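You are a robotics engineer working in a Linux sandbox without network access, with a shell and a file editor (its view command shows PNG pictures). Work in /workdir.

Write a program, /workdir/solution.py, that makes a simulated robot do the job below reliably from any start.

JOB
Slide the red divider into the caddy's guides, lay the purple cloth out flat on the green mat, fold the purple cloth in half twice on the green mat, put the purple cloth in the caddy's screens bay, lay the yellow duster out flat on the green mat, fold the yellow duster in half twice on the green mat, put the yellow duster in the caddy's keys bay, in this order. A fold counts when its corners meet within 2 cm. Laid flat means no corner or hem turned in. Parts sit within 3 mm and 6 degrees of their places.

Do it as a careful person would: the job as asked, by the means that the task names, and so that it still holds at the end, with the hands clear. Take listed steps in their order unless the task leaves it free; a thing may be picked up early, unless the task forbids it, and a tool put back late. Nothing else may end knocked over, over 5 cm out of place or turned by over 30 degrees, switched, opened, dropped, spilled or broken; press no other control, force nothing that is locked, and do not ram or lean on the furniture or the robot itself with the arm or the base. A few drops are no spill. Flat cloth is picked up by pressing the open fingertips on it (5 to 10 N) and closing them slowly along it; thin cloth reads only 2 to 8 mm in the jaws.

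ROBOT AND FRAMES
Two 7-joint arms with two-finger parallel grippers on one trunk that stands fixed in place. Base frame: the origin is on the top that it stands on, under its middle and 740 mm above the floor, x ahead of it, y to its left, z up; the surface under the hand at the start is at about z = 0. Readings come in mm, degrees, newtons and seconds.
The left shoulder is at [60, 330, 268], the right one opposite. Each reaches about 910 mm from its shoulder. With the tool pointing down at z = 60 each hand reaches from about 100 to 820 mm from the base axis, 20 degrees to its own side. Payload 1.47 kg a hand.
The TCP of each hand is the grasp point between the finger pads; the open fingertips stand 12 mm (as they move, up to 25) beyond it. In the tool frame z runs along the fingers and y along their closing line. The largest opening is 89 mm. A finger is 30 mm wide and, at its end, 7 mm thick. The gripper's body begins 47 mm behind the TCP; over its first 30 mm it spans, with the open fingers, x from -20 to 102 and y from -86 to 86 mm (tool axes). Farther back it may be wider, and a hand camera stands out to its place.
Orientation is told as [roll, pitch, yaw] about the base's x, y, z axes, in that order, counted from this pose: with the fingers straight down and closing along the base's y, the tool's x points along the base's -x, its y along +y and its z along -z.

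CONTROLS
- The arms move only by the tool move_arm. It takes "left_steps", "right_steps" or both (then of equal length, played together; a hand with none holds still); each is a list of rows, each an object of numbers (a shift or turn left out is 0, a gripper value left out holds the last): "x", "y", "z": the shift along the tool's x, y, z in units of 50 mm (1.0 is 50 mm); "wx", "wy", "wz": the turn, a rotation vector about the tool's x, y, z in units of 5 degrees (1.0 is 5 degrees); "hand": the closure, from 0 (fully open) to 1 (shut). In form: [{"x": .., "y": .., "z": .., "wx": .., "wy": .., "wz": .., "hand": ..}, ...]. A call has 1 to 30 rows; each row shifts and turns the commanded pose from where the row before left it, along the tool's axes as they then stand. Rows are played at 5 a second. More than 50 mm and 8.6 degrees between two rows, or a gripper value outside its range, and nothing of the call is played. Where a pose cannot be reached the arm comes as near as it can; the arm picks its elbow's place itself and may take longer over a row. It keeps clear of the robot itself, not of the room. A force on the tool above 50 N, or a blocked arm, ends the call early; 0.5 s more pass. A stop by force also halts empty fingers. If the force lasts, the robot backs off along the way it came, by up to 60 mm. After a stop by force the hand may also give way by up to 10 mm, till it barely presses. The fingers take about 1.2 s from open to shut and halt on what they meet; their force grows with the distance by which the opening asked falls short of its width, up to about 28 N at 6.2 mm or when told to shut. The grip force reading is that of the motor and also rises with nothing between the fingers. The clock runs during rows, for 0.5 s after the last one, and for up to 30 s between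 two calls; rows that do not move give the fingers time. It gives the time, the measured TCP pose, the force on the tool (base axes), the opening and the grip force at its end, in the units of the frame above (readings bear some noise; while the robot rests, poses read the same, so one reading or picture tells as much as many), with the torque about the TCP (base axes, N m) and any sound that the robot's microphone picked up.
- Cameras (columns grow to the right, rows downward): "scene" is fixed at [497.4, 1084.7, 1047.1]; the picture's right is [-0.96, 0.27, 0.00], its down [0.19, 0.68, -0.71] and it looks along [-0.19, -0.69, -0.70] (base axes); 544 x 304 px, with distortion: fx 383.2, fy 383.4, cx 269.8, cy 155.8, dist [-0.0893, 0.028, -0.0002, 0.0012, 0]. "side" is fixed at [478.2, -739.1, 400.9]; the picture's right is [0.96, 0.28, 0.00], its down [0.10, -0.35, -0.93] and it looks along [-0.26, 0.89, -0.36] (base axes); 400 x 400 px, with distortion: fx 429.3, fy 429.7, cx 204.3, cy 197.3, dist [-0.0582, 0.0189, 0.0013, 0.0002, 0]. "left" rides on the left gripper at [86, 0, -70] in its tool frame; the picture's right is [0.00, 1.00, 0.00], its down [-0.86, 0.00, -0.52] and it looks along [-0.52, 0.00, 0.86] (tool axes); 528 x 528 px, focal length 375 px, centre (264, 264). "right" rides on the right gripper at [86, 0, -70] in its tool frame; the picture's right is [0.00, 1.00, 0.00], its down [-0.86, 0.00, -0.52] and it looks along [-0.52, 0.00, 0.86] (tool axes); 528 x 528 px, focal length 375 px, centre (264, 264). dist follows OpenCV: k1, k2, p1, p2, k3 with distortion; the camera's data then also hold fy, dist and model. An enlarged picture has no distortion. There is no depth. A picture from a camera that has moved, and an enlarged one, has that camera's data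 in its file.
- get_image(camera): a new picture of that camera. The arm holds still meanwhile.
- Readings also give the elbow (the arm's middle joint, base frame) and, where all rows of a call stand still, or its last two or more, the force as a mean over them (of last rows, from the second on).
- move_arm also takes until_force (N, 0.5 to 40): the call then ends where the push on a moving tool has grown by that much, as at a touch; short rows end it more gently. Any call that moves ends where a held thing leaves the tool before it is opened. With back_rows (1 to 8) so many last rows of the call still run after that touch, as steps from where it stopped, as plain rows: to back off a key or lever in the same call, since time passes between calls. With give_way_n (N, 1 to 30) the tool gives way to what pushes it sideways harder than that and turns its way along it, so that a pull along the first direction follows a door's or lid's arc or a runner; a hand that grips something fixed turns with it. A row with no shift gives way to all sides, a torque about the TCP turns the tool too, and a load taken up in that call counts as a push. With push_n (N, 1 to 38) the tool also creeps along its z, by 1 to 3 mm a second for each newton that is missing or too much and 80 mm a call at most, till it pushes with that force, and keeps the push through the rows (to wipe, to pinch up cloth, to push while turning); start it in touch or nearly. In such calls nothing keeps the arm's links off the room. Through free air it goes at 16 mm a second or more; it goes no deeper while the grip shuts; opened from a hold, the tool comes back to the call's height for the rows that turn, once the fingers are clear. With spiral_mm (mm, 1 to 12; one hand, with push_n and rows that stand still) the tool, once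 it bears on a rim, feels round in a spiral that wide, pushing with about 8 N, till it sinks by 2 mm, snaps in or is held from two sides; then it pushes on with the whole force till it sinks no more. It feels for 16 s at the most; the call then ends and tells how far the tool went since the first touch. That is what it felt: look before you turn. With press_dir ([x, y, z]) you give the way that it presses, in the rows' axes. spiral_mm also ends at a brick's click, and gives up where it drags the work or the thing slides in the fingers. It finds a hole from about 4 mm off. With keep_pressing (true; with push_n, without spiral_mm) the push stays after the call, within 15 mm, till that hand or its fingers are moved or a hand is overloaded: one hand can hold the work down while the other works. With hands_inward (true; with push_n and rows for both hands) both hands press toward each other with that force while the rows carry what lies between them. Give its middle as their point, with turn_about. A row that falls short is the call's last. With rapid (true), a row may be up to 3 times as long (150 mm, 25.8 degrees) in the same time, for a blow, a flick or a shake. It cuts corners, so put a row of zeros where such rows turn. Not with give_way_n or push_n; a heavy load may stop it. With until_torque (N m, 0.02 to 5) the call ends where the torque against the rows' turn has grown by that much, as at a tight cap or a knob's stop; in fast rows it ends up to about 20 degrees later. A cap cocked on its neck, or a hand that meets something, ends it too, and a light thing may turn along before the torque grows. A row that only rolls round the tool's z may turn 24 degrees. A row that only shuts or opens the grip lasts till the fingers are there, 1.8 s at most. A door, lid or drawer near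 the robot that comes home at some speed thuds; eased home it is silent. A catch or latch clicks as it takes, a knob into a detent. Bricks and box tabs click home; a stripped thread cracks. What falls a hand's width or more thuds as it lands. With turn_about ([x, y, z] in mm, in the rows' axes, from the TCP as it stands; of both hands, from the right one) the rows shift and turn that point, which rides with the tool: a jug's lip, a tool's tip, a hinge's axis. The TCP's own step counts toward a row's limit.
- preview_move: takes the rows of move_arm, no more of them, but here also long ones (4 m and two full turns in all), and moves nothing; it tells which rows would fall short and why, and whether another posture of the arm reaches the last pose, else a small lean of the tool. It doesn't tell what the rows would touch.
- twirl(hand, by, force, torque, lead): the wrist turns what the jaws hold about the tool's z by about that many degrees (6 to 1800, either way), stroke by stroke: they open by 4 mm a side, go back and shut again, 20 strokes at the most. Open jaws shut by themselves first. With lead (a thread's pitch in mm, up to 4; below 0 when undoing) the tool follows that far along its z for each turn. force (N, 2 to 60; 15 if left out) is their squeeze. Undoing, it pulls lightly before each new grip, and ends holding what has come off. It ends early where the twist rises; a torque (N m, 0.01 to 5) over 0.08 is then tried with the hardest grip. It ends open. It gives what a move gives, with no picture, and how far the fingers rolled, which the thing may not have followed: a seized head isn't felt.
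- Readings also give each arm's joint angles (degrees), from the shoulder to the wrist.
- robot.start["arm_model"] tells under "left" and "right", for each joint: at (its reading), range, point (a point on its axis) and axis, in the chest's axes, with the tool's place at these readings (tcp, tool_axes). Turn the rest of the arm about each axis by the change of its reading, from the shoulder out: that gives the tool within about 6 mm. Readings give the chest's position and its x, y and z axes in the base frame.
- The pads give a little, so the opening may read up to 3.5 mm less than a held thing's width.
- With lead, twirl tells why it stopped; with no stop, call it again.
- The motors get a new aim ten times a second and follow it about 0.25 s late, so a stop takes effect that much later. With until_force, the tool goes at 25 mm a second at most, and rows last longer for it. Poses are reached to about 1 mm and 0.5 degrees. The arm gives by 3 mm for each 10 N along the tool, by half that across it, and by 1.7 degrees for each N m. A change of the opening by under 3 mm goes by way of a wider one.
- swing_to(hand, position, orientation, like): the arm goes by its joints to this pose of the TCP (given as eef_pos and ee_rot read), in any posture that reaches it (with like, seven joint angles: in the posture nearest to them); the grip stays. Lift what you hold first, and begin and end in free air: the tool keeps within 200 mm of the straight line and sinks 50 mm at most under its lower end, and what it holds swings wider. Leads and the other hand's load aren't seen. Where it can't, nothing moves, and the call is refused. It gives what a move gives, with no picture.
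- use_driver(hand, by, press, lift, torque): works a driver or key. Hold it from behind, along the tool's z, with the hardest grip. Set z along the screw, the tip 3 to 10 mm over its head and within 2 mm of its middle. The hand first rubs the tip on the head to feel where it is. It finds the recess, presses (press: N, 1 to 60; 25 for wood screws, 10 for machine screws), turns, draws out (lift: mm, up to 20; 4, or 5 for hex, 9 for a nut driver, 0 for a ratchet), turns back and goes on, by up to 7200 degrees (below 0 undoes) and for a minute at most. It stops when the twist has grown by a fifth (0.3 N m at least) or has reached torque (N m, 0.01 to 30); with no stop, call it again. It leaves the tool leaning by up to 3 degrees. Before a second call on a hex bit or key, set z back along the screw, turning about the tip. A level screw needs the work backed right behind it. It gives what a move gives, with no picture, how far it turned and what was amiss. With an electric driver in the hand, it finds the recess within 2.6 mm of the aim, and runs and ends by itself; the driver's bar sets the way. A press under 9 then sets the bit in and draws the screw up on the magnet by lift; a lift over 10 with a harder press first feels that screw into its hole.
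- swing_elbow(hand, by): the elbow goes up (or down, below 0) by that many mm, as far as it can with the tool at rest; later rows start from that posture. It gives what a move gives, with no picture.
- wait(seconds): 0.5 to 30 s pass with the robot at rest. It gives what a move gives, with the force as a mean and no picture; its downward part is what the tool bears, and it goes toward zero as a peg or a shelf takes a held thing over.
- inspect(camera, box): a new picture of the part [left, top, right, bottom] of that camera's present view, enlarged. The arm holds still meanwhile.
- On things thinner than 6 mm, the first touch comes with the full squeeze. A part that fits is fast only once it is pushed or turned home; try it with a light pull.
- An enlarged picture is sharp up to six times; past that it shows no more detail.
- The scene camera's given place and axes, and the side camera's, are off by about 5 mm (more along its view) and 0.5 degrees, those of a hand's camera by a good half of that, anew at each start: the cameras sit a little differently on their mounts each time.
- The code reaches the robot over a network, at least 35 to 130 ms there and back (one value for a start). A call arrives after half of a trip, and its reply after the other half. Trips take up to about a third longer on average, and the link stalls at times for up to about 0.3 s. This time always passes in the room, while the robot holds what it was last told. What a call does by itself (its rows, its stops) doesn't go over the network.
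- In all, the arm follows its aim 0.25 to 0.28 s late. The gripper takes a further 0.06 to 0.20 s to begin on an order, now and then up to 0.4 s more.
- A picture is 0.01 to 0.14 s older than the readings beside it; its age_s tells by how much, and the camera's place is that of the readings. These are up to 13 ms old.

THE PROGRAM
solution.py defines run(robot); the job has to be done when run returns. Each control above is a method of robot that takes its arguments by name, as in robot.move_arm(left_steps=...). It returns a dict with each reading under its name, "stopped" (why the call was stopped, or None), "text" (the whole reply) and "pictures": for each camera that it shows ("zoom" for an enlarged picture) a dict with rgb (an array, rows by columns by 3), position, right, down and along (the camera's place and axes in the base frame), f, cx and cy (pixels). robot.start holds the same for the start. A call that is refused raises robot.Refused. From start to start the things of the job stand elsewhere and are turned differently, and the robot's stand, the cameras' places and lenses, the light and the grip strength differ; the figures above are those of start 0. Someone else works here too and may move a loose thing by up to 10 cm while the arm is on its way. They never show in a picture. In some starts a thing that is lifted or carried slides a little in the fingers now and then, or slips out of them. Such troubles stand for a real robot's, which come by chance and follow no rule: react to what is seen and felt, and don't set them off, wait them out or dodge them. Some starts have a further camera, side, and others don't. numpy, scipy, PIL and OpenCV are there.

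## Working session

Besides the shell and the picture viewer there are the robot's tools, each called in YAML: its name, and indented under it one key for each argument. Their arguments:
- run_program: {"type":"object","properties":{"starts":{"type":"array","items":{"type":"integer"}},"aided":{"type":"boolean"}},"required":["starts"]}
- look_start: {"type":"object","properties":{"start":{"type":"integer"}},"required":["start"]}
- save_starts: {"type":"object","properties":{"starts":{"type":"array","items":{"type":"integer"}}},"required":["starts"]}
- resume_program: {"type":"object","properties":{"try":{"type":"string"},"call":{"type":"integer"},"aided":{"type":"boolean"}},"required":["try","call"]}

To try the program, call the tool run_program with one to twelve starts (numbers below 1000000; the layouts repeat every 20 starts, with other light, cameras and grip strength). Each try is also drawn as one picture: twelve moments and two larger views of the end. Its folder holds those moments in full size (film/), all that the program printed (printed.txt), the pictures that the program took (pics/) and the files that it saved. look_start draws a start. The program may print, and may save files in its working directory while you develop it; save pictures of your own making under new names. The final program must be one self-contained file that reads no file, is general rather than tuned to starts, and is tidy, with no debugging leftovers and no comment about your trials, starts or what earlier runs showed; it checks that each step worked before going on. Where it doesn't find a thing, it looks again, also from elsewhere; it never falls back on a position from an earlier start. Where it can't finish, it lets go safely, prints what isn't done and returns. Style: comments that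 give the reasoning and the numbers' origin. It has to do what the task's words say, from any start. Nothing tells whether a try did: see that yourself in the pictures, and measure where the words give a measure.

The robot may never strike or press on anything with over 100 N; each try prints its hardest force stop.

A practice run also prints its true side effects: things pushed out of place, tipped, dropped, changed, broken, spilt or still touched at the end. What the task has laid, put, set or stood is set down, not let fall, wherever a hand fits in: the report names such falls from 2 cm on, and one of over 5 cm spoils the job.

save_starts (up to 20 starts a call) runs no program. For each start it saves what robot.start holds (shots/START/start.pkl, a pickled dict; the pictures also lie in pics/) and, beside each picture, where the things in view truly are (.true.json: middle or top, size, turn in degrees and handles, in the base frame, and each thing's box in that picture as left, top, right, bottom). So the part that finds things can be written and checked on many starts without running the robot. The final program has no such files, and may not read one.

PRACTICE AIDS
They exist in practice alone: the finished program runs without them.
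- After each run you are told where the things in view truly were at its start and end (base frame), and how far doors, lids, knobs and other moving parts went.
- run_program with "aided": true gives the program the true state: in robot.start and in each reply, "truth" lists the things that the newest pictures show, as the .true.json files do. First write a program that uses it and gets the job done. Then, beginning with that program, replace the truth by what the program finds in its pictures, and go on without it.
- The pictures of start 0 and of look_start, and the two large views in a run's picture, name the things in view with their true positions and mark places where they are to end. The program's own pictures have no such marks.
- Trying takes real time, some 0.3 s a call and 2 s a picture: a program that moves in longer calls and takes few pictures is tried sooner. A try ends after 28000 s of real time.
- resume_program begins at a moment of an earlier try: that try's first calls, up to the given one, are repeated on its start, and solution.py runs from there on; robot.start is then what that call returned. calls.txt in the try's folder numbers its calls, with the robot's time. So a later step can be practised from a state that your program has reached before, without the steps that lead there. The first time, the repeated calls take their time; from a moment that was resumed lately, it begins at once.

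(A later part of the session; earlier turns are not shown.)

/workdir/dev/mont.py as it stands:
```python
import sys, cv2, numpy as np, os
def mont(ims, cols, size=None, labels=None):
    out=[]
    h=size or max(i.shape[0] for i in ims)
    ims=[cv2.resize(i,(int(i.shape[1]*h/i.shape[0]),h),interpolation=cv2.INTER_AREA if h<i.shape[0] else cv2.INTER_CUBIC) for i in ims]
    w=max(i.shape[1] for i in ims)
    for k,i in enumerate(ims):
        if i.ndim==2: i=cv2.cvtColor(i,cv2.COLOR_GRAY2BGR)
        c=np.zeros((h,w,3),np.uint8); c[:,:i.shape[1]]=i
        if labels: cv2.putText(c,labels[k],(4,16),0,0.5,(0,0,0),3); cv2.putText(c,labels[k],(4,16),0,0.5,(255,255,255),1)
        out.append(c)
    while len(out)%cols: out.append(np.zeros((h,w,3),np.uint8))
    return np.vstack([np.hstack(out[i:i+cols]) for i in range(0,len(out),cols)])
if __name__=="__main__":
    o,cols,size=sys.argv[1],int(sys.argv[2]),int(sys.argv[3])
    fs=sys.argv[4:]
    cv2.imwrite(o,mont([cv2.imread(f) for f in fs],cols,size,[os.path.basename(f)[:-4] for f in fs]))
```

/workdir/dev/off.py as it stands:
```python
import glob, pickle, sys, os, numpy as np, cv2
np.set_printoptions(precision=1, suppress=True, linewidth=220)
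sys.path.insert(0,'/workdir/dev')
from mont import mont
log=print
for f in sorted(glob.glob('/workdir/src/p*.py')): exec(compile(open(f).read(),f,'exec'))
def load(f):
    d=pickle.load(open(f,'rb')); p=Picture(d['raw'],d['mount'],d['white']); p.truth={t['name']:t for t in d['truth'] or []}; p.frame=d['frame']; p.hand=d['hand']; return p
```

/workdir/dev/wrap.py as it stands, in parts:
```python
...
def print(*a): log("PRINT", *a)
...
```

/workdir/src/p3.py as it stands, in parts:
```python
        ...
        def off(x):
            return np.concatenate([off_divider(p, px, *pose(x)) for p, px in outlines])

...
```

View /workdir/tmp/m.png

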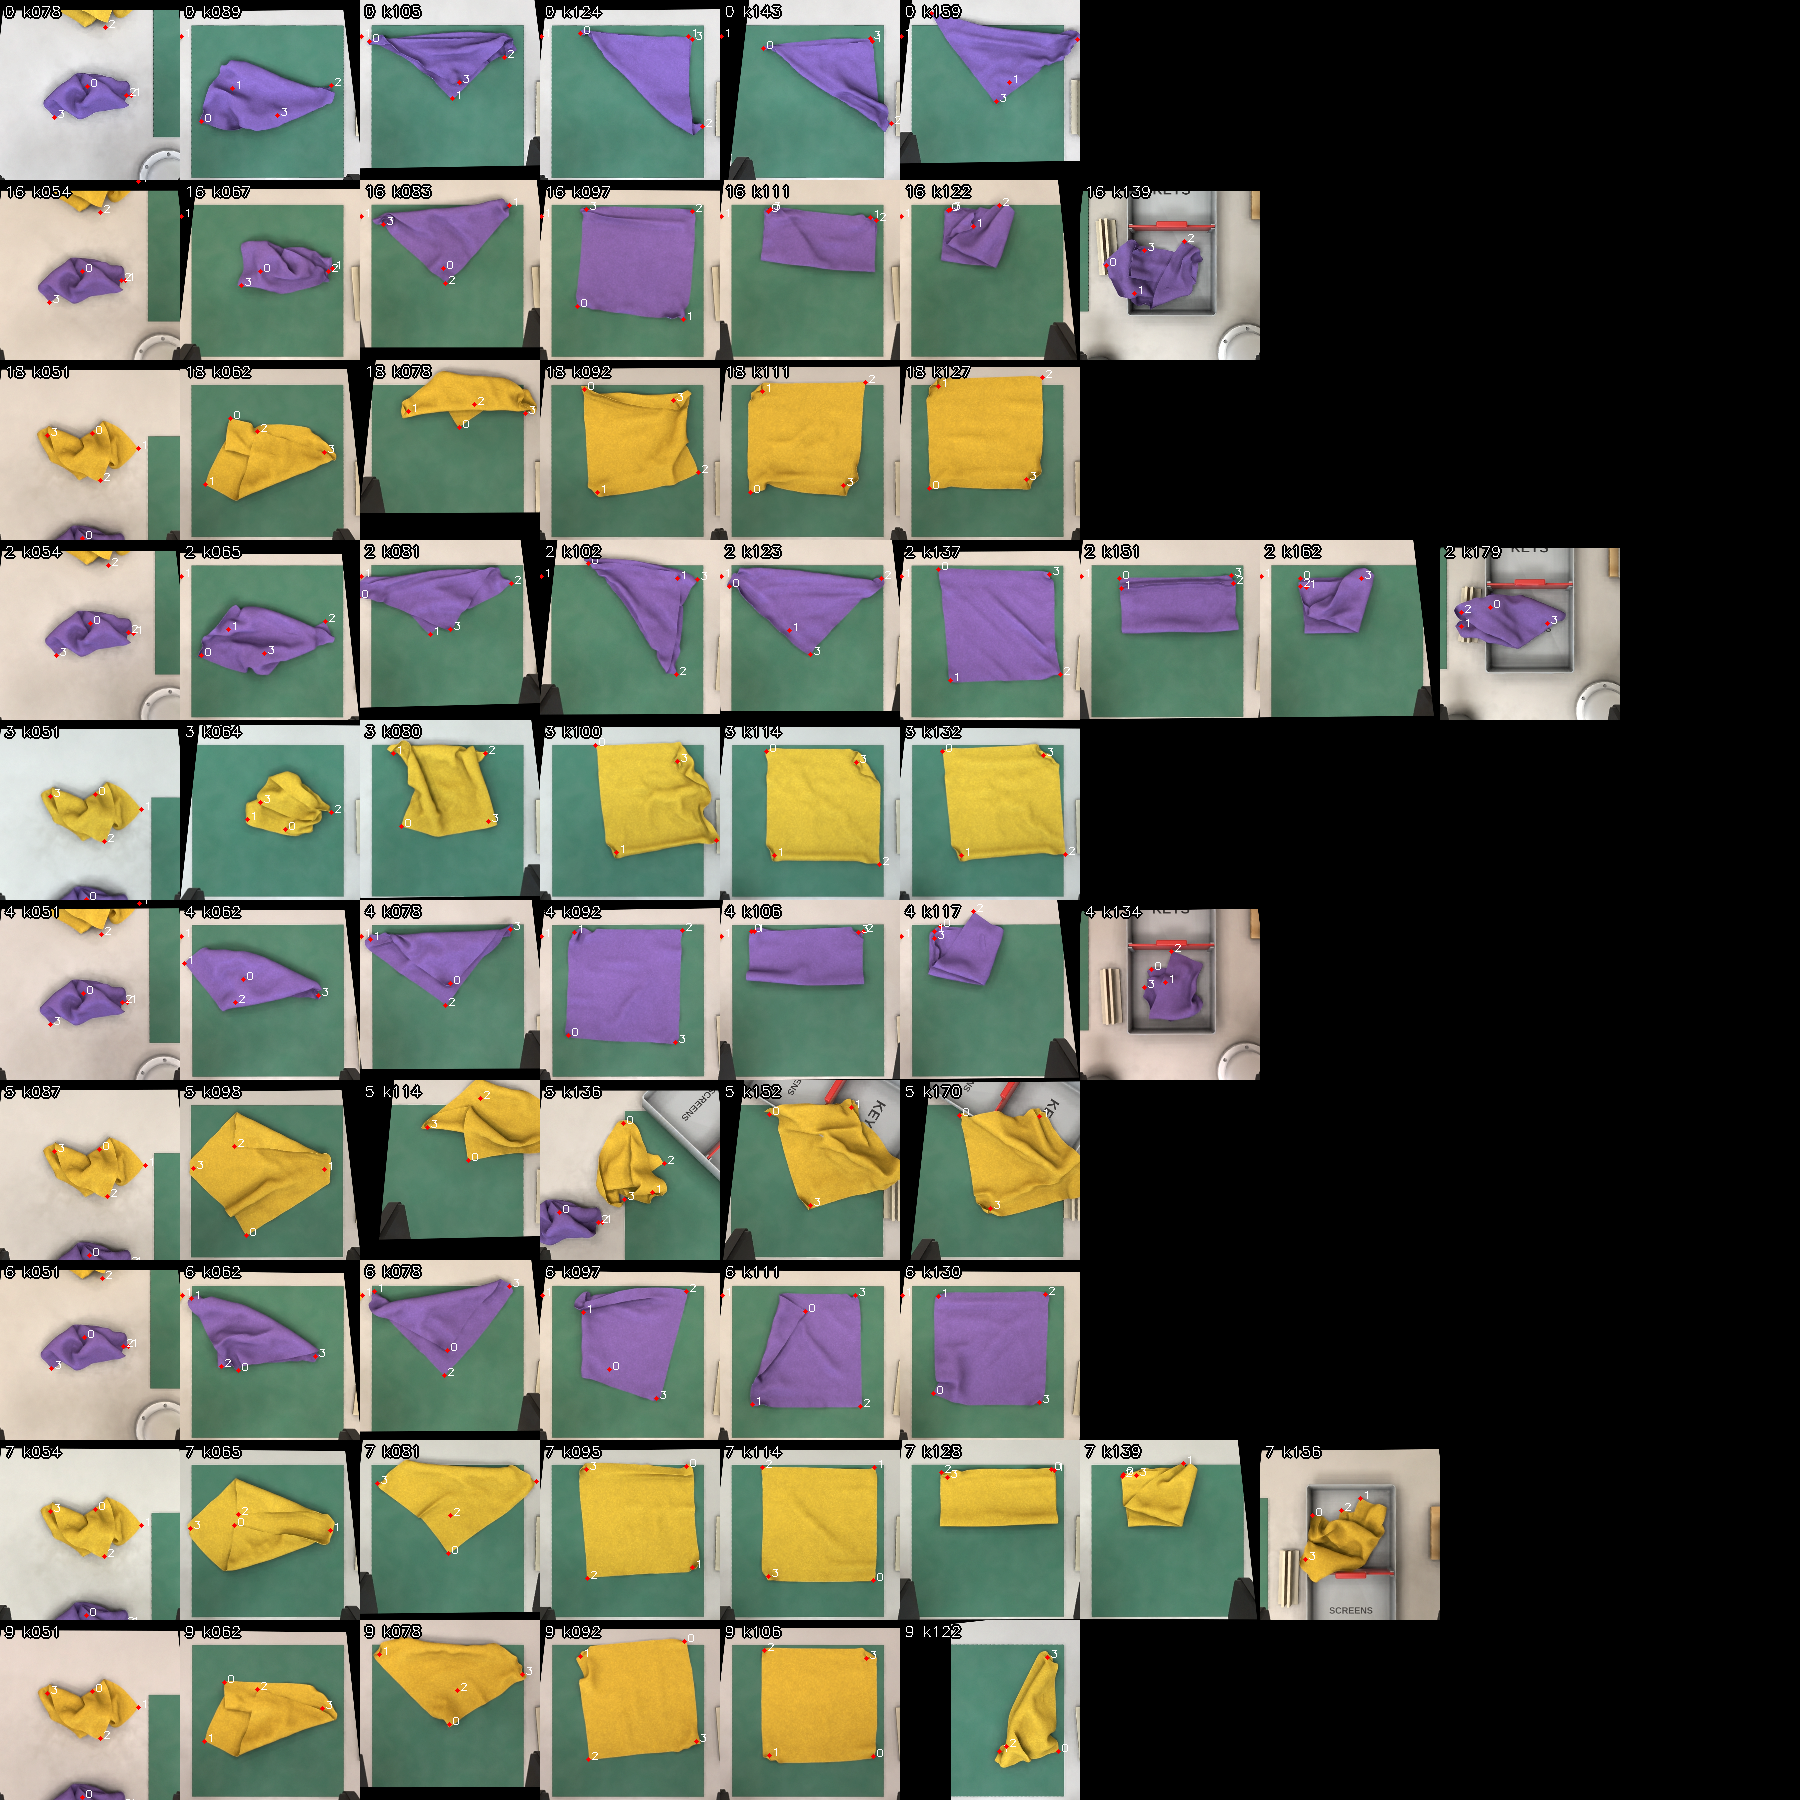

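View /workdir/start0/pics/000_scene.png

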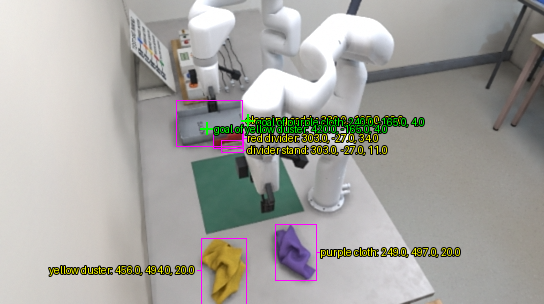

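```bash
cd /workdir && cat dev/corners.py; python3 dev/stages.py 1.3 3 runs/013_start18:3:6 runs/013_start3:3:6 && grep -c . runs/013_start18/log.txt && sed -n '/DIVIDER DONE/,$p' runs/013_start18/log.txt | cut -c1-260 | sed -n '48,92p'
```

```text
import sys; sys.path.insert(0,'/workdir/dev')
from view import *
ims=[];L=[]
for f in sys.argv[2:]:
    r=pickle.load(open(f,'rb'))[-1]
    t=min([t for t in r['truth'] if 'own_corners' in t],key=lambda t:abs(t['centre'][1]-190))
    for i,k in enumerate(t['own_corners']):
        ims.append(marks(cv2.convertScaleAbs(ortho(pic(r),k,45,2.6),alpha=1.3),r,k,45,2.6)); L.append(f.split('_start')[1][:-8])
cv2.imwrite('/workdir/tmp/m.png',mont(ims,int(sys.argv[1]),None,L))
163
SPAN 237.9 1.20 2.5
  mv#88 20 t=171.1 T=299 l [465.  305.5  33.5 -45.   23.5  23.2] e[-2.2  0.2 -0.5] F[ 0.3 -2.1  0.2] o1.5 r [ 466.    47.    33.2 -135.    23.7  -23. ] e[-1.4 -1.1 -0.8] F[-0.5  2.5 -0.7] o2.5  
  mv#89 6 t=173.3 T=304 l [483.4 323.5 120.1 -44.9  23.4  23.1] e[-1.1  0.9  0.1] F[-0.4 -0.3 -0.9] o19.0 r [ 484.9   30.   120.1 -135.2   23.3  -23.2] e[ 0.2 -0.8  0.1] F[-0.6  0.   0. ] o20.5  
  mv#90 7 t=175.6 T=305 r [ 349.8 -139.4  260.9 -146.9    0.     0.1] e[-0.2  0.6  0.9] F[-0.8  0.  -0.2] o20.5  
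  mv#91 20 t=180.2 T=308 l [ 286.5  176.3  336.2 -179.8  -18.8   -0.4] e[ 0.3 -0.3  0.4] F[-0.4  0.2  0. ] o88.7  
   TRUTH k092 [[479, 287, 25], [250, 257, 3], [294, 33, 3], [456, 89, 11]] open 0.75 top 29.0
SHAPE cover 0.78 corners [[473, 289], [234, 275], [276, 43], [467, 67]] sides [239.3 235.2 193.1 222.1] missing [ 0.5 18.2 12.   5.7] crooked [ 1.8  5.2 10.5  2.3]
PLAN 11.6 {'left': (Tip(place=array([263.1, 278.2]), inward=array([ 0.4, -0.9]), turn=np.float64(45.32855281078628)), -157.02541825561747), 'right': (Tip(place=array([295. ,  35.1]), inward=array([0.4, 0.9]), turn=np.float64(64.2973758988995)), -22.07738779674
  mv#94 20 t=185.2 T=312 l [ 266.2  267.6   43.4 -157.1    0.3   -0.2] e[-2.   1.4  0.4] F[-0.6 -0.5 -0.5] o41.4 r [300.4  45.2  43.2 -22.3   0.2   0.5] e[ 0.6 -1.9  0.2] F[-0.1  0.5  0.4] o41.7  
  mv#95 3 t=186.4 T=314 l [ 267.1  267.2   31.6 -157.2    0.1   -0.2] e[-1.1  1.   0.1] F[-0.2 -0.4  1.3] o41.4 r [300.4  46.   31.6 -22.3   0.2   0.4] e[ 0.6 -1.1  0.1] F[-0.5 -0.1 -0.1] o41.7  
  mv#96 9 t=188.9 T=321 l [ 266.8  273.8   29.2 -157.2   -0.5    0.6] e[ 2.7 -2.1 -2.3] F[  2.8 -12.4   5.5] o3.5 r [297.4  42.3  28.2 -22.   -0.3  -0.7] e[ 1.5  4.9 -3.3] F[1.7 7.3 6.2] o7.1 {'push_n': 7} 
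  mv#97 2 t=190.2 T=326 l [ 262.9  276.1   29.4 -157.3    0.3   -0.3] e[-1.2  0.2 -3.8] F[ 0.9 -0.2  0. ] o1.8 r [296.9  35.9  28.1 -22.3   0.2  -0.1] e[ 1.  -1.5 -4.1] F[ 0.3 -0.5  0.8] o0.0  STOP stopped in row 2 (right hand): the held thing left the tool; t
TAKE 0 {'left': 1.8, 'right': 0.0}
   TRUTH k098 [[467, 300, 26], [252, 272, 3], [290, 38, 3], [443, 106, 10]] open 0.73 top 26.0
   TRUTH k099 [[467, 300, 26], [252, 272, 3], [290, 38, 3], [443, 106, 10]] open 0.73 top 27.0
  mv#100 6 t=192.5 T=340 r [302.8  52.4  42.7 -22.2   0.1  -0. ] e[ 1.1  0.7 -0.3] F[-0.5  0.1  0.4] o51.9  
  mv#101 3 t=193.7 T=346 r [302.   52.3  31.4 -22.2   0.1  -0. ] e[ 0.3  0.6 -0.1] F[ 0.9  0.4 -0.2] o51.9  
  mv#102 9 t=196.2 T=358 r [298.5  45.   27.9 -21.6  -0.3  -0.7] e[ 1.7  5.3 -3.6] F[0.7 6.9 3.9] o3.4 {'push_n': 7} 
  mv#103 2 t=197.2 T=361 r [296.7  43.5  29.  -21.9  -0.1  -0.8] e[-0.1  3.8 -2.9] F[-0.5  6.2 -0.4] o2.3  
TAKE 10 {'right': 2.3}
   TRUTH k104 [[467, 300, 26], [253, 270, 3], [285, 48, 6], [443, 106, 10]] open 0.75 top 26.0
  mv#105 15 t=201.0 T=375 l [321.  310.3 320.1 -90.    0.5  -0.2] e[0.4 0.3 0.1] F[ 0.5  0.2 -0.1] o1.8 r [321.2  71.7 316.  -89.8   0.1   0.1] e[ 0.5  0.5 -4. ] F[-0.9  0.6 -0.2] o1.6  
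  mv#106 17 t=202.5 T=379 l [320.3 314.9 319.7 -90.1   0.5  -0.1] e[ -0.3 -45.7  -0.3] F[ 0.3 -2.6 -0.4] o1.8 r [320.5  68.  315.8 -89.6   0.1  -0.2] e[-0.3 47.4 -4.2] F[-0.6  1.2 -0.5] o1.6 {'until_force': 3} STOP stopped in row 4 (left hand): the force on th
SPAN 243.9 1.80 1.60
  mv#107 20 t=207.1 T=394 l [467.8 307.6  34.2 -45.1  23.   23.4] e[ 0.6 -0.7  0.2] F[ 0.6 -3.   0.8] o1.8 r [ 467.5   44.6   34.4 -135.    23.4  -23. ] e[ 0.1 -0.5  0.4] F[-0.9  2.3  0.1] o1.6  
  mv#108 6 t=209.4 T=398 l [485.6 327.1 119.5 -44.8  23.1  23.3] e[ 1.1  1.5 -0.5] F[-0.1  0.   0.2] o19.8 r [ 484.9   26.1  120.4 -135.5   23.   -23.3] e[ 0.2 -1.7  0.4] F[-0.6 -0.6  0. ] o19.7  
  mv#109 7 t=211.4 T=400 r [ 348.9 -141.6  261.8 -147.1   -0.3   -0.2] e[-1.1 -1.6  1.8] F[-0.9  0.3  0.3] o19.7  
  mv#110 20 t=216.1 T=403 l [ 286.8  177.1  335.8 -179.8  -19.2   -0.1] e[ 0.6  0.5 -0. ] F[-0.4 -0.3  0.1] o88.0  
   TRUTH k111 [[251, 318, 3], [475, 291, 15], [495, 61, 3], [267, 110, 27]] open 0.90 top 27.0
SHAPE cover 0.94 corners [[267, 324], [238, 81], [494, 63], [492, 321]] sides [244.6 256.7 257.6 224.8] missing [ 3.8 23.8  0.5 19.7] crooked [9.9 6.2 1.4 5.6]
PLAN 1.72 {'left': (Tip(place=array([478.1, 306.9]), inward=array([-0.7, -0.7]), turn=90.0), -45.24740325110446), 'right': (Tip(place=array([493.6,  63.3]), inward=array([-0.7,  0.7]), turn=90.0), -136.85376996228374)} {'left': -89.96302479033682, 'right': -89
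  mv#113 22 t=221.4 T=407 l [469.7 299.1  43.3 -44.9  -0.2  -0.1] e[0.8 1.4 0.3] F[0.3 0.3 0.1] o42.8 r [ 486.6   70.6   44.9 -137.2   -0.3    0.3] e[ 1.9 -2.2  1.9] F[ 0.1 -0.5  0.5] o41.8  
  mv#114 3 t=222.7 T=409 l [469.6 298.7  32.5 -45.   -0.3  -0.1] e[0.7 1.  1. ] F[ 0.8 -0.9 -0.3] o42.8 r [ 486.2   70.5   33.1 -137.3   -0.3    0.2] e[ 1.5 -2.3  1.6] F[ 0.1  0.4 -0.7] o41.8  
  mv#115 9 t=225.1 T=414 l [477.  304.2  27.8 -45.2  -0.   -0.1] e[ 0.7 -0.9 -3.7] F[-2.5 -4.6  6.7] o2.0 r [ 492.4   66.4   27.7 -137.    -0.3   -0.3] e[ 0.5  1.3 -3.8] F[-3.4  1.9  6. ] o0.0 {'push_n': 7} 
  mv#116 2 t=226.5 T=417 l [477.2 306.7  29.4 -45.1  -0.2  -0.4] e[ 0.9  1.6 -2.4] F[ 0.8 -0.5  0.4] o2.0 r [ 493.    62.1   27.7 -137.2   -0.5    0.1] e[ 1.1 -3.  -4. ] F[ 0.3 -0.3  0.7] o0.0  STOP stopped in row 2 (right hand): the held thing left the tool; 
TAKE 0 {'left': 2.0, 'right': 0.0}
   TRUTH k117 [[253, 317, 3], [483, 300, 16], [497, 62, 2], [274, 107, 27]] open 0.93 top 27.0
   TRUTH k118 [[253, 317, 3], [483, 300, 16], [497, 62, 2], [274, 107, 27]] open 0.93 top 27.0
  mv#119 6 t=228.7 T=424 r [ 482.1   76.    42.7 -137.1   -0.1    0. ] e[ 0.8 -0.4 -0.3] F[ 0.4  0.6 -0.6] o51.8  
  mv#120 3 t=229.9 T=427 r [ 481.6   76.7   31.5 -137.1   -0.1   -0.1] e[0.3 0.3 0. ] F[ 0.6  0.1 -0.9] o51.8  
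  mv#121 9 t=232.4 T=435 r [ 489.8   70.6   27.6 -136.6    0.3   -0.3] e[-0.4  3.6 -3.9] F[-2.6  3.   6.8] o0.1 {'push_n': 7} 
  mv#122 2 t=233.4 T=437 r [ 490.4   66.6   27.8 -136.6    0.3   -0.3] e[ 0.2 -0.4 -3.8] F[0.8 0.3 0.5] o0.1  
TAKE 10 {'right': 0.1}
   TRUTH k123 [[259, 319, 3], [483, 300, 16], [504, 66, 1], [280, 103, 27]] open 0.93 top 27.0
  mv#124 6 t=235.9 T=442 l [477.2 306.6 120.8 -45.1  -0.2  -0.4] e[0.2 0.2 0.8] F[ 0.1  0.5 -0.6] o18.8 r [ 490.9   66.5  116.5 -136.6   -0.3   -0.1] e[ 0.7 -0.5 -3.5] F[ 1.   0.1 -0.6] o17.8  
```

View /workdir/tmp/m.png

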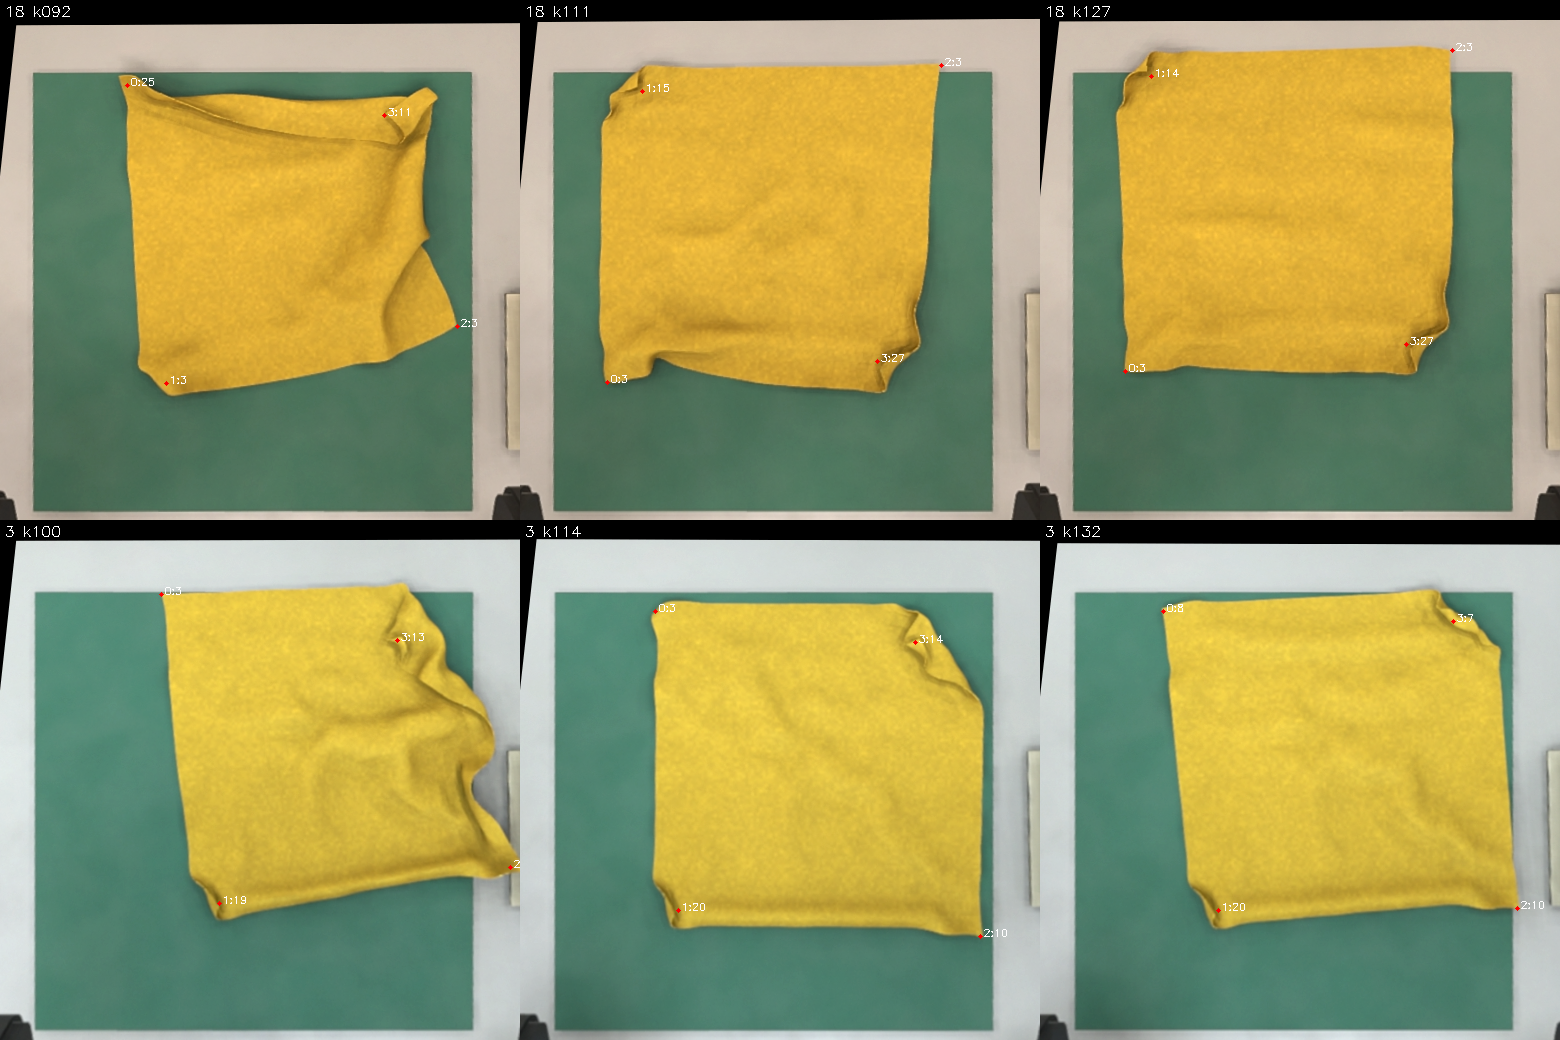

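```bash
cd /workdir && cat > dev/injaw.py <<'E'
exec(open('/workdir/dev/off.py').read())
import re
for d in sys.argv[1:]:
    L=open(d+'/log.txt').read().split('\n'); cover=None
    for i,l in enumerate(L):
        if l.startswith('SHAPE'): cover=re.search(r'cover (\S+)',l).group(1)
        if l.startswith('TAKE'):
            out=[]
            j=i+1
            while L[j].strip().startswith('TRUTH'):
                k=L[j].split()[1]; dd=pickle.load(open(d+'/'+k+'.pkl','rb')); j+=1
                pl,ax=dd['frame']; C=np.vstack([t['own_corners'] for t in dd['truth'] if 'own_corners' in t]); loc=(C-pl)@ax-(0,0,25)
                n=np.linalg.norm(loc,axis=1); out.append(dd['hand'][0]+str(loc[n<45].round().astype(int).tolist()))
            if float(cover)>0.85: print(d[-7:],k,cover,l,*out)
E
python3 dev/injaw.py runs/013_start*; cat dev/d2.py; sed -n '/FLAT/,/FOLD2/p' runs/013_start7/log.txt | cut -c1-220
```

```text
start16 k103 0.92 TAKE 0 {'left': 2.5, 'right': 1.8} l[[22, -11, -3]] r[[-14, 1, -16]]
start18 k118 0.94 TAKE 0 {'left': 2.0, 'right': 0.0} l[[-9, -1, -12]] r[[3, 3, 1]]
start18 k123 0.94 TAKE 10 {'right': 0.1} r[[9, 10, 2]]
start18 k134 0.97 TAKE 0 {'left': 1.6, 'right': 0.0} l[[-8, 0, -12]] r[[6, 9, 3]]
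start18 k139 0.97 TAKE 10 {'right': 0.4} r[[13, 13, 1]]
_start2 k143 0.95 TAKE 0 {'left': 2.0, 'right': 2.5} l[[26, -1, -2]] r[[-31, -4, -2]]
_start3 k125 0.95 TAKE 0 {'left': 1.7, 'right': 2.8} l[[0, -1, 0]] r[[6, 0, -2]]
_start3 k143 0.95 TAKE 0 {'left': 1.6, 'right': 2.5} l[[3, 0, -10]] r[[8, 0, -5]]
_start4 k098 0.97 TAKE 0 {'left': 1.6, 'right': 1.9} l[[0, 0, -15]] r[[3, 0, -8]]
_start6 k137 0.96 TAKE 0 {'left': 1.9, 'right': 1.9} l[[-3, 0, -11]] r[[1, 0, -16]]
_start7 k102 0.96 TAKE 0 {'left': 0.1, 'right': 1.2} l[[-7, -5, 1]] r[[7, 1, -21]]
_start7 k107 0.96 TAKE 10 {'left': 2.2} l[[-14, 0, 0]]
_start7 k120 1.00 TAKE 0 {'left': 2.3, 'right': 9.4} l[[14, 0, -2]] r[[-23, -5, -11]]
_start9 k099 0.96 TAKE 0 {'left': 1.4, 'right': 2.1} l[[-4, 0, 2]] r[[2, 0, 1]]
_start9 k113 1.00 TAKE 0 {'left': 3.7, 'right': 2.1} l[[-1, 0, -3]] r[[3, 0, -2]]
def dev_run(robot):
    global log
    A = Arms(robot); L = log; log = lambda *a: None
    def test(name, pl, pr, yl, yr, fwd=np.zeros(2)):
        pl, pr = np.array(pl, float), np.array(pr, float); d = unit(pl - pr); res = []
        for lean in (0, 3, 6, 10, 15):
            ok = A.can({"left": fingertips(pl, 5, yl, d * lean + fwd, 38), "right": fingertips(pr, 5, yr, -d * lean + fwd, 38)})
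            res.append((lean, ok))
            if ok: break
        L(name, pl, pr, res)
    A.go({"left": Way([300, 270, 60], -90, UPRIGHT, 38), "right": [Way([300, 0, 200], -270, UPRIGHT, 38), Way([300, 70, 60])]})
    for w in (110, 96, 80): test("sym", (225, 168 + w / 2), (225, 168 - w / 2), -90, -270)
    test("sym end", (450, 216), (450, 120), -90, -270, np.array([25., 0]))
    A.go({"left": Way([245, 100, 60], -180, UPRIGHT, 38), "right": Way([460, 70, 60], -180)})
    test("f1 start", (245, 52), (443, 52), -180, -180); test("f1 end", (245, 215), (443, 215), -180, -180); test("f1 end lean", (245, 215), (443, 215), -180, -180, np.array([0, 15.]))
    test("f1 end nodrag", (245, 280), (443, 280), -180, -180)
    A.go({"left": Way([260, 100, 60], -360, UPRIGHT, 38)})
    test("f1 start b", (245, 52), (443, 52), -360, -180); test("f1 end b", (245, 215), (443, 215), -360, -180)
    test("x start", (350, 52), (446, 52), -360, -180); test("x end", (350, 215), (446, 215), -360, -180)
    log = L
FLAT
  mv#115 16 t=201.4 T=376 l [240.9 262.7  41.5 -90.1   0.1   0.1] e[-0.2  0.8 -1.5] F[-0.6  1.2 -0.3] o38.2 r [240.3  67.3  43.3 -90.1   0.3   0.2] e[-0.9 -0.6  0.3] F[-1.  -0.7  0.2] o37.6  
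  mv#116 3 t=202.8 T=380 l [241.6 262.8  29.9 -90.2  -0.1   0. ] e[ 0.5  0.9 -1.6] F[-0.3 -0.4  0.2] o38.2 r [240.9  66.   31.4 -90.2   0.2   0.1] e[-0.3 -1.9 -0.1] F[ 0.4 -0.7  0.1] o37.6  
  mv#117 9 t=211.9 T=420 l [245.5 263.1  27.9 -89.8  -0.7  -0. ] e[ 4.4  1.2 -3.6] F[ 3.3 -0.2  6.9] o7.8 r [242.8  67.4  28.2 -90.3  -0.2   0.2] e[ 1.6 -0.5 -3.3] F[ 2.8 -1.1  6.7] o9.4 {'push_n': 7} 
  mv#118 2 t=213.4 T=426 l [241.5 263.3  29.5 -89.9  -0.3  -0.1] e[ 0.4  1.4 -2.4] F[ 0.2 -0.5 -0.1] o2.3 r [239.7  66.1  28.2 -90.2  -0.1   0.3] e[-1.5 -1.8 -4. ] F[-0.1  0.   0.8] o9.4  
TAKE 0 {'left': 2.3, 'right': 9.4}
   TRUTH k119 [[235, 43, 14], [476, 43, 3], [472, 293, 6], [242, 277, 7]] open 0.94 top 21.0
   TRUTH k120 [[235, 43, 14], [476, 43, 3], [472, 293, 6], [242, 277, 7]] open 0.95 top 21.0
  mv#121 12 t=216.5 T=437 l [411.9 260.3  86.6 -90.2  16.3  -0.2] e[ 0.9  0.8 -1.4] F[ 0.1 -0.4 -0.3] o2.3 r [403.5  66.1  84.6 -90.3  16.5   0.3] e[-1.3 -2.7 -3.4] F[ 0.   0.4 -0.3] o9.4  
   TRUTH k122 [[395, 44, 72], [476, 43, 3], [472, 293, 6], [405, 274, 65]] open 0.54 top 79.0
   TRUTH k123 [[395, 44, 72], [476, 43, 3], [472, 293, 6], [405, 274, 65]] open 0.54 top 79.0
GOALS {'left': (array([485.1, 288.7]), array([473.1, 292.8])), 'right': (array([476.8,  39.1]), array([475.6,  42.7]))}
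  mv#124 6 t=218.6 T=444 l [470.4 264.1  34.9 -89.9  32.8  -0.3] e[ 0.6  1.3 -2.1] F[-0.1  0.6  0.9] o2.3 r [471.9  69.3  32.6 -90.3  32.8   0.1] e[-0.4 -3.4 -4.4] F[-0.5 -0.2  0. ] o9.4  
  mv#125 6 t=220.8 T=448 l [493.5 264.1 118.  -89.9  32.9   0.1] e[-0.8  1.3 -2. ] F[ 0.6  0.8 -0.2] o20.1 r [496.6  70.6 115.1 -90.3  32.8   0.2] e[-0.2 -2.1 -4.9] F[-0.5 -0.4  0.1] o27.3  
FOLD1
  mv#126 10 t=223.3 T=450 r [ 347.6 -140.7  256.7 -146.9   -0.    -0.1] e[-2.4 -0.7 -3.3] F[-0.4  0.   0.5] o27.3  
  mv#127 15 t=226.9 T=452 l [ 345.8  176.4  333.1 -180.   -19.2   -0.2] e[-0.3  0.8 -2.7] F[-0.3 -0.   0.2] o88.6  
   TRUTH k128 [[480, 48, 12], [477, 42, 3], [472, 293, 6], [461, 279, 13]] open 0.49 top 17.0
SHAPE cover 0.51 corners [[349, 294], [359, 37], [482, 40], [479, 295]] sides [257.1 123.4 255.3 129.6] missing [3.9 0.7 6.3 7.3] crooked [2.4 3.  3.5 1.7]
  mv#129 10 t=229.5 T=456 l [ 420.2   49.3   41.  -179.     0.    -0.1] e[ 0.2 -0.2 -2. ] F[ 0.1 -0.5 -0.1] o38.3  
  mv#130 3 t=230.6 T=457 l [ 420.5   49.1   31.  -178.9   -0.1   -0. ] e[ 0.5 -0.4 -2. ] F[ 0.8 -0.3 -0.4] o38.3  
  mv#131 9 t=233.0 T=466 l [ 421.7   40.1   28.3 -179.1    0.    -0.3] e[ 1.5  0.1 -4.7] F[-0.5  2.4  6.6] o1.6 {'push_n': 7} 
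  mv#132 2 t=233.9 T=469 l [ 420.7   39.6   29.6 -179.1    0.1   -0.2] e[ 0.5 -0.4 -2.7] F[0.1 0.4 0. ] o1.6  
TAKE 0 {'left': 1.6}
   TRUTH k133 [[478, 21, 12], [477, 42, 3], [465, 290, 5], [465, 255, 12]] open 0.45 top 31.0
  mv#134 12 t=237.0 T=480 l [ 417.1  218.4   85.9 -178.9   -0.    16.4] e[ 1.4 -0.9 -2.1] F[-0.5  0.2  0.1] o1.6  
   TRUTH k135 [[465, 248, 56], [501, 128, 2], [465, 290, 5], [466, 256, 12]] open 0.33 top 84.0
  mv#136 6 t=238.8 T=487 l [ 414.8  283.1   39.  -179.    -0.3   32.9] e[ 0.7 -0.1 -2. ] F[-0.4 -0.2  0.3] o1.6  
  mv#137 5 t=240.7 T=492 l [ 414.4  307.7  117.6 -178.9   -0.4   32.7] e[ 0.4 -0.  -2.4] F[-0.1 -0.8  0.4] o19.6  
FOLD2
```

```bash
cd /workdir && for s in 16 2 4; do echo == $s; grep -m1 thick_slide runs/013_start$s/log.txt; sed -n '/FOLD1/,/FOLD2/p' runs/013_start$s/log.txt | cut -c1-200 | sed -n '4,13p'; done; cat dev/e5.py | head -60
```

```text
== 16
purple {'lean': 33.0, 'slide': 0.5, 'reach': 34.0, 'hem': 30, 'rank': 2, 'fold_reach': 30.0, 'fold_slide': 0.5, 'thick_slide': -0.5}
   TRUTH k111 [[476, 278, 25], [462, 51, 13], [456, 38, 8], [480, 273, 15]] open 0.47 top 25.0
SHAPE cover 0.48 corners [[364, 292], [337, 44], [459, 36], [486, 284]] sides [250.  122.7 249.5 122.4] missing [2.3 4.1 3.8 6.2] crooked [2.2 1.4 4.9 1.7]
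  mv#112 10 t=202.2 T=385 l [ 395.2   50.3   37.3 -183.9    0.3    0.1] e[-3.3 -0.6 -5.7] F[ 0.1  0.4 -0.7] o38.1  
  mv#113 3 t=203.4 T=388 l [ 394.9   50.6   28.1 -183.9    0.2   -0. ] e[-3.6 -0.3 -4.9] F[0.  0.2 0.1] o38.1  
  mv#114 9 t=205.8 T=398 l [ 396.5   57.7   28.4 -183.9    0.     0.2] e[-2.6 -2.7 -4.6] F[ 0.7 -3.4  7.4] o8.0 {'push_n': 7} 
  mv#115 2 t=206.8 T=402 l [ 395.7   60.5   28.9 -183.8    0.2   -0.3] e[-3.4  0.1 -3.5] F[-0.1 -0.3  0.3] o8.0  
TAKE 0 {'left': 8.0}
   TRUTH k116 [[478, 277, 24], [456, 44, 9], [452, 36, 6], [480, 273, 15]] open 0.46 top 28.0
  mv#117 11 t=209.7 T=411 l [ 413.7  220.7   85.6 -184.     1.2   16.5] e[-4.2  1.1 -2.4] F[-0.2 -0.4  0.4] o2.5  
   TRUTH k118 [[478, 277, 25], [451, 178, 51], [485, 144, 5], [480, 273, 15]] open 0.32 top 81.0
== 2
purple {'lean': 33.0, 'slide': 0.5, 'reach': 34.0, 'hem': 30, 'rank': 0, 'fold_reach': 30.0, 'fold_slide': 0.5, 'thick_slide': 0}
   TRUTH k151 [[459, 297, 3], [437, 292, 15], [448, 43, 19], [466, 49, 3]] open 0.49 top 20.0
SHAPE cover 0.49 corners [[338, 290], [341, 39], [463, 40], [460, 297]] sides [251.1 121.5 257.  122. ] missing [0.4 3.7 7.  3. ] crooked [1.4 4.9 2.2 1.3]
  mv#152 10 t=271.3 T=559 l [ 401.9   52.5   37.4 -179.     0.1   -0.2] e[-0.1  2.  -5.6] F[ 0.2 -0.3 -0.5] o37.8  
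  mv#153 3 t=272.5 T=562 l [ 402.6   52.8   28.2 -179.     0.1   -0.1] e[ 0.6  2.3 -4.8] F[-0.3 -0.1  0.7] o37.8  
  mv#154 9 t=276.3 T=576 l [ 404.1   52.    28.3 -179.3    0.1    0. ] e[ 2.1  1.5 -4.7] F[-0.6  1.2  6.9] o2.0 {'push_n': 7} 
  mv#155 2 t=277.3 T=580 l [ 403.1   53.1   28.8 -179.3    0.1    0. ] e[ 1.1  2.6 -3.5] F[ 0.3  0.  -0.2] o2.0  
TAKE 0 {'left': 2.0}
   TRUTH k156 [[459, 296, 3], [441, 281, 14], [443, 33, 20], [465, 49, 3]] open 0.46 top 21.0
  mv#157 12 t=280.3 T=591 l [ 401.5  223.5   84.5 -179.2   -1.1   16.2] e[ 0.8  2.4 -3.5] F[0.2 0.1 0.4] o2.0  
   TRUTH k158 [[459, 296, 3], [441, 281, 14], [445, 226, 72], [467, 120, 3]] open 0.33 top 77.0
== 4
purple {'lean': 33.0, 'slide': 0.5, 'reach': 34.0, 'hem': 0, 'rank': 1, 'fold_reach': 30.0, 'fold_slide': 0, 'thick_slide': 0.5}
   TRUTH k106 [[476, 315, 9], [475, 309, 3], [474, 67, 3], [473, 78, 10]] open 0.48 top 24.0
SHAPE cover 0.48 corners [[362, 319], [353, 68], [486, 69], [474, 320]] sides [250.9 133.4 251.1 112. ] missing [ 4.1  5.5 11.4  3.1] crooked [3.  2.4 6.5 7.6]
  mv#107 10 t=195.6 T=341 l [ 418.3   82.    40.7 -179.4    0.5    0. ] e[-0.9  2.6 -2.3] F[-0.9 -0.5  0.7] o37.9  
  mv#108 3 t=196.7 T=343 l [ 418.6   82.2   30.7 -179.4    0.4    0.1] e[-0.6  2.8 -2.3] F[ 0.   0.  -0.2] o37.9  
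  mv#109 9 t=199.1 T=350 l [ 419.5   72.    28.5 -179.3    0.    -0.3] e[ 0.3  2.1 -4.5] F[-0.1  2.   7.4] o6.1 {'push_n': 7} 
  mv#110 2 t=200.2 T=354 l [ 418.5   72.2   30.  -179.3    0.3    0. ] e[-0.7  2.3 -2.5] F[-0.2  0.7 -0.8] o1.8  
TAKE 0 {'left': 1.8}
   TRUTH k111 [[483, 293, 6], [475, 309, 3], [474, 67, 4], [465, 57, 12]] open 0.40 top 30.0
  mv#112 12 t=203.2 T=372 l [ 415.3  247.    84.3 -179.5    0.1   16.4] e[-2.9  1.7 -3.7] F[-0.9  0.2  0. ] o1.8  
   TRUTH k113 [[484, 294, 6], [475, 309, 3], [504, 163, 4], [462, 227, 74]] open 0.31 top 80.0
import itertools
L = 240.0
def clamp(A, spots, P):
    """spots: hand -> (vertex, yaw); with retries"""
    todo = dict(spots)
    for k in range(3):
        din = P["din"] + 10 * k; o = din + P["out"]
        res = pinch(A, {h: (v["p"] + v["n"] * (din - o / 2), yaw, v["n"] * o / 2 * P["slide"]) for h, (v, yaw) in todo.items()}, o, P["F"], rows=P["rows"], floor=P.get("floor", 2))
        log("PINCH", k, res)
        for h in res: A.robot.get_image(camera=h)
        todo = {h: s for h, s in todo.items() if not 0.7 < res[h] < 15}
        if not todo: return True
        A.go(**{h: W(z=60) for h in todo})
    return False
def lay_curve(n):
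    return [(x * n / 240, z * n / 240) for x, z in [(-30, 250), (50, 215), (100, 178), (160, 118), (208, 55), (228, 15)]]
def single(A, v, P, N, h="left"):
    yaw = A.wrap(h, v["p"], heading(v["n"]) + 90, 180)
    if not clamp(A, {h: (v, yaw)}, P): return
    d = np.array([0, -1.0]); o = np.array([340, 345.0])
    y2 = yaw + (heading(-d) - heading(v["n"]) + 180) % 360 - 180
    y2 = np.clip(y2, -340, -60)
    A.go(**{h: [W(at(v["p"] + v["n"] * 60, 250)), W(at(o, 390), y2)]}, step=40)
    if P["shake"]:
        A.go(**{h: [W(z=450), W(), W(z=370), W()] * 3}, step=140, rapid=True)
    peek(A.robot, "side", at(o, 220), 500, N)
    A.go(**{h: [W(at(o + d * x, z + TIP + 2)) for x, z in lay_curve(300)]}, step=30)
    A.go(**{h: [W(o=40), W(z=100)]})
def double(A, va, vb, body, P, N):
    plans = []
    for vl, vr in ((va, vb), (vb, va)):
        ch = unit(vl["p"] - vr["p"]); th = (heading(ch) + 80) % 360 - 80
        if not -10 < th < 210: continue
        fwd = -np.sign((body - vr["p"]) @ -perp(ch))          # +1: drag towards +x
        for fl, fr in itertools.product((0, 180), (0, 180)):
            yaw = {"left": A.wrap("left", vl["p"], heading(vl["n"]) + 90 + fl), "right": A.wrap("right", vr["p"], heading(vr["n"]) + 90 + fr)}
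            end = {h: yaw[h] + 90 - th for h in HANDS}
            cost = abs(th - 100)
            for h, v, s in (("left", vl, 1), ("right", vr, -1)):
                cost += 60 * (toward(yaw[h]) @ ch * s) + 2 * max(0, abs(yaw[h] - heading(v["p"] - SHOULDER[h]) + 180) - 140)
                lo, hi = (-340, -50) if h == "left" else (-270, 20)
                cost += 2 * abs(end[h] - np.clip(end[h], lo, hi)); end[h] = np.clip(end[h], lo, hi)
            plans.append((cost, {"left": vl, "right": vr}, yaw, end, fwd, th))
    for cost, V, yaw, end, fwd, th in sorted(plans, key=lambda p: p[0]):
        if A.can(**{h: [W(at(V[h]["p"] + V[h]["n"] * 20, 130), yaw[h], (0, 0)), W(z=28)] for h in HANDS}): break
    else:
        log("NOPLAN"); return None
    log("PLAN", cost, V, yaw, end, fwd, th)
    if not clamp(A, {h: (V[h], yaw[h]) for h in HANDS}, P):
        A.go(**{h: [W(o=40), W(z=100)] for h in HANDS}); return 0, fwd
    S = {"left": 1, "right": -1}
    mid = (A.q["left"][:2] + A.q["right"][:2]) / 2; gap = np.linalg.norm(A.q["left"][:2] - A.q["right"][:2])
    d = np.array([fwd, 0.0]); home = np.array([355, 175.0]); o = home - d * 120; top = o - d * 30
    def pair(m, th, gap, z, f=1): return {h: W(at(m + S[h] * toward(th) * gap / 2, z), yaw[h] + f * (end[h] - yaw[h])) for h in HANDS}
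    def run(ps, **kw): return A.go(**{h: [p[h] for p in ps] for h in HANDS}, **kw)
    run([pair(mid, th, gap, 100, 0)] + [pair(mid + (home - mid) * f, th + (90 - th) * f, gap, 100 + 220 * min(1, 1.5 * f), f) for f in (.25, .5, .75, 1)], step=35, rest=1)
    run([pair(home, 90, 330, 320)], until_force=P["T"], step=3)
    gap = np.linalg.norm(A.q["left"][:2] - A.q["right"][:2]); log("GAP", gap)
    peek(A.robot, "scene", at(home, 200), 450, N)
    gap -= 4
```

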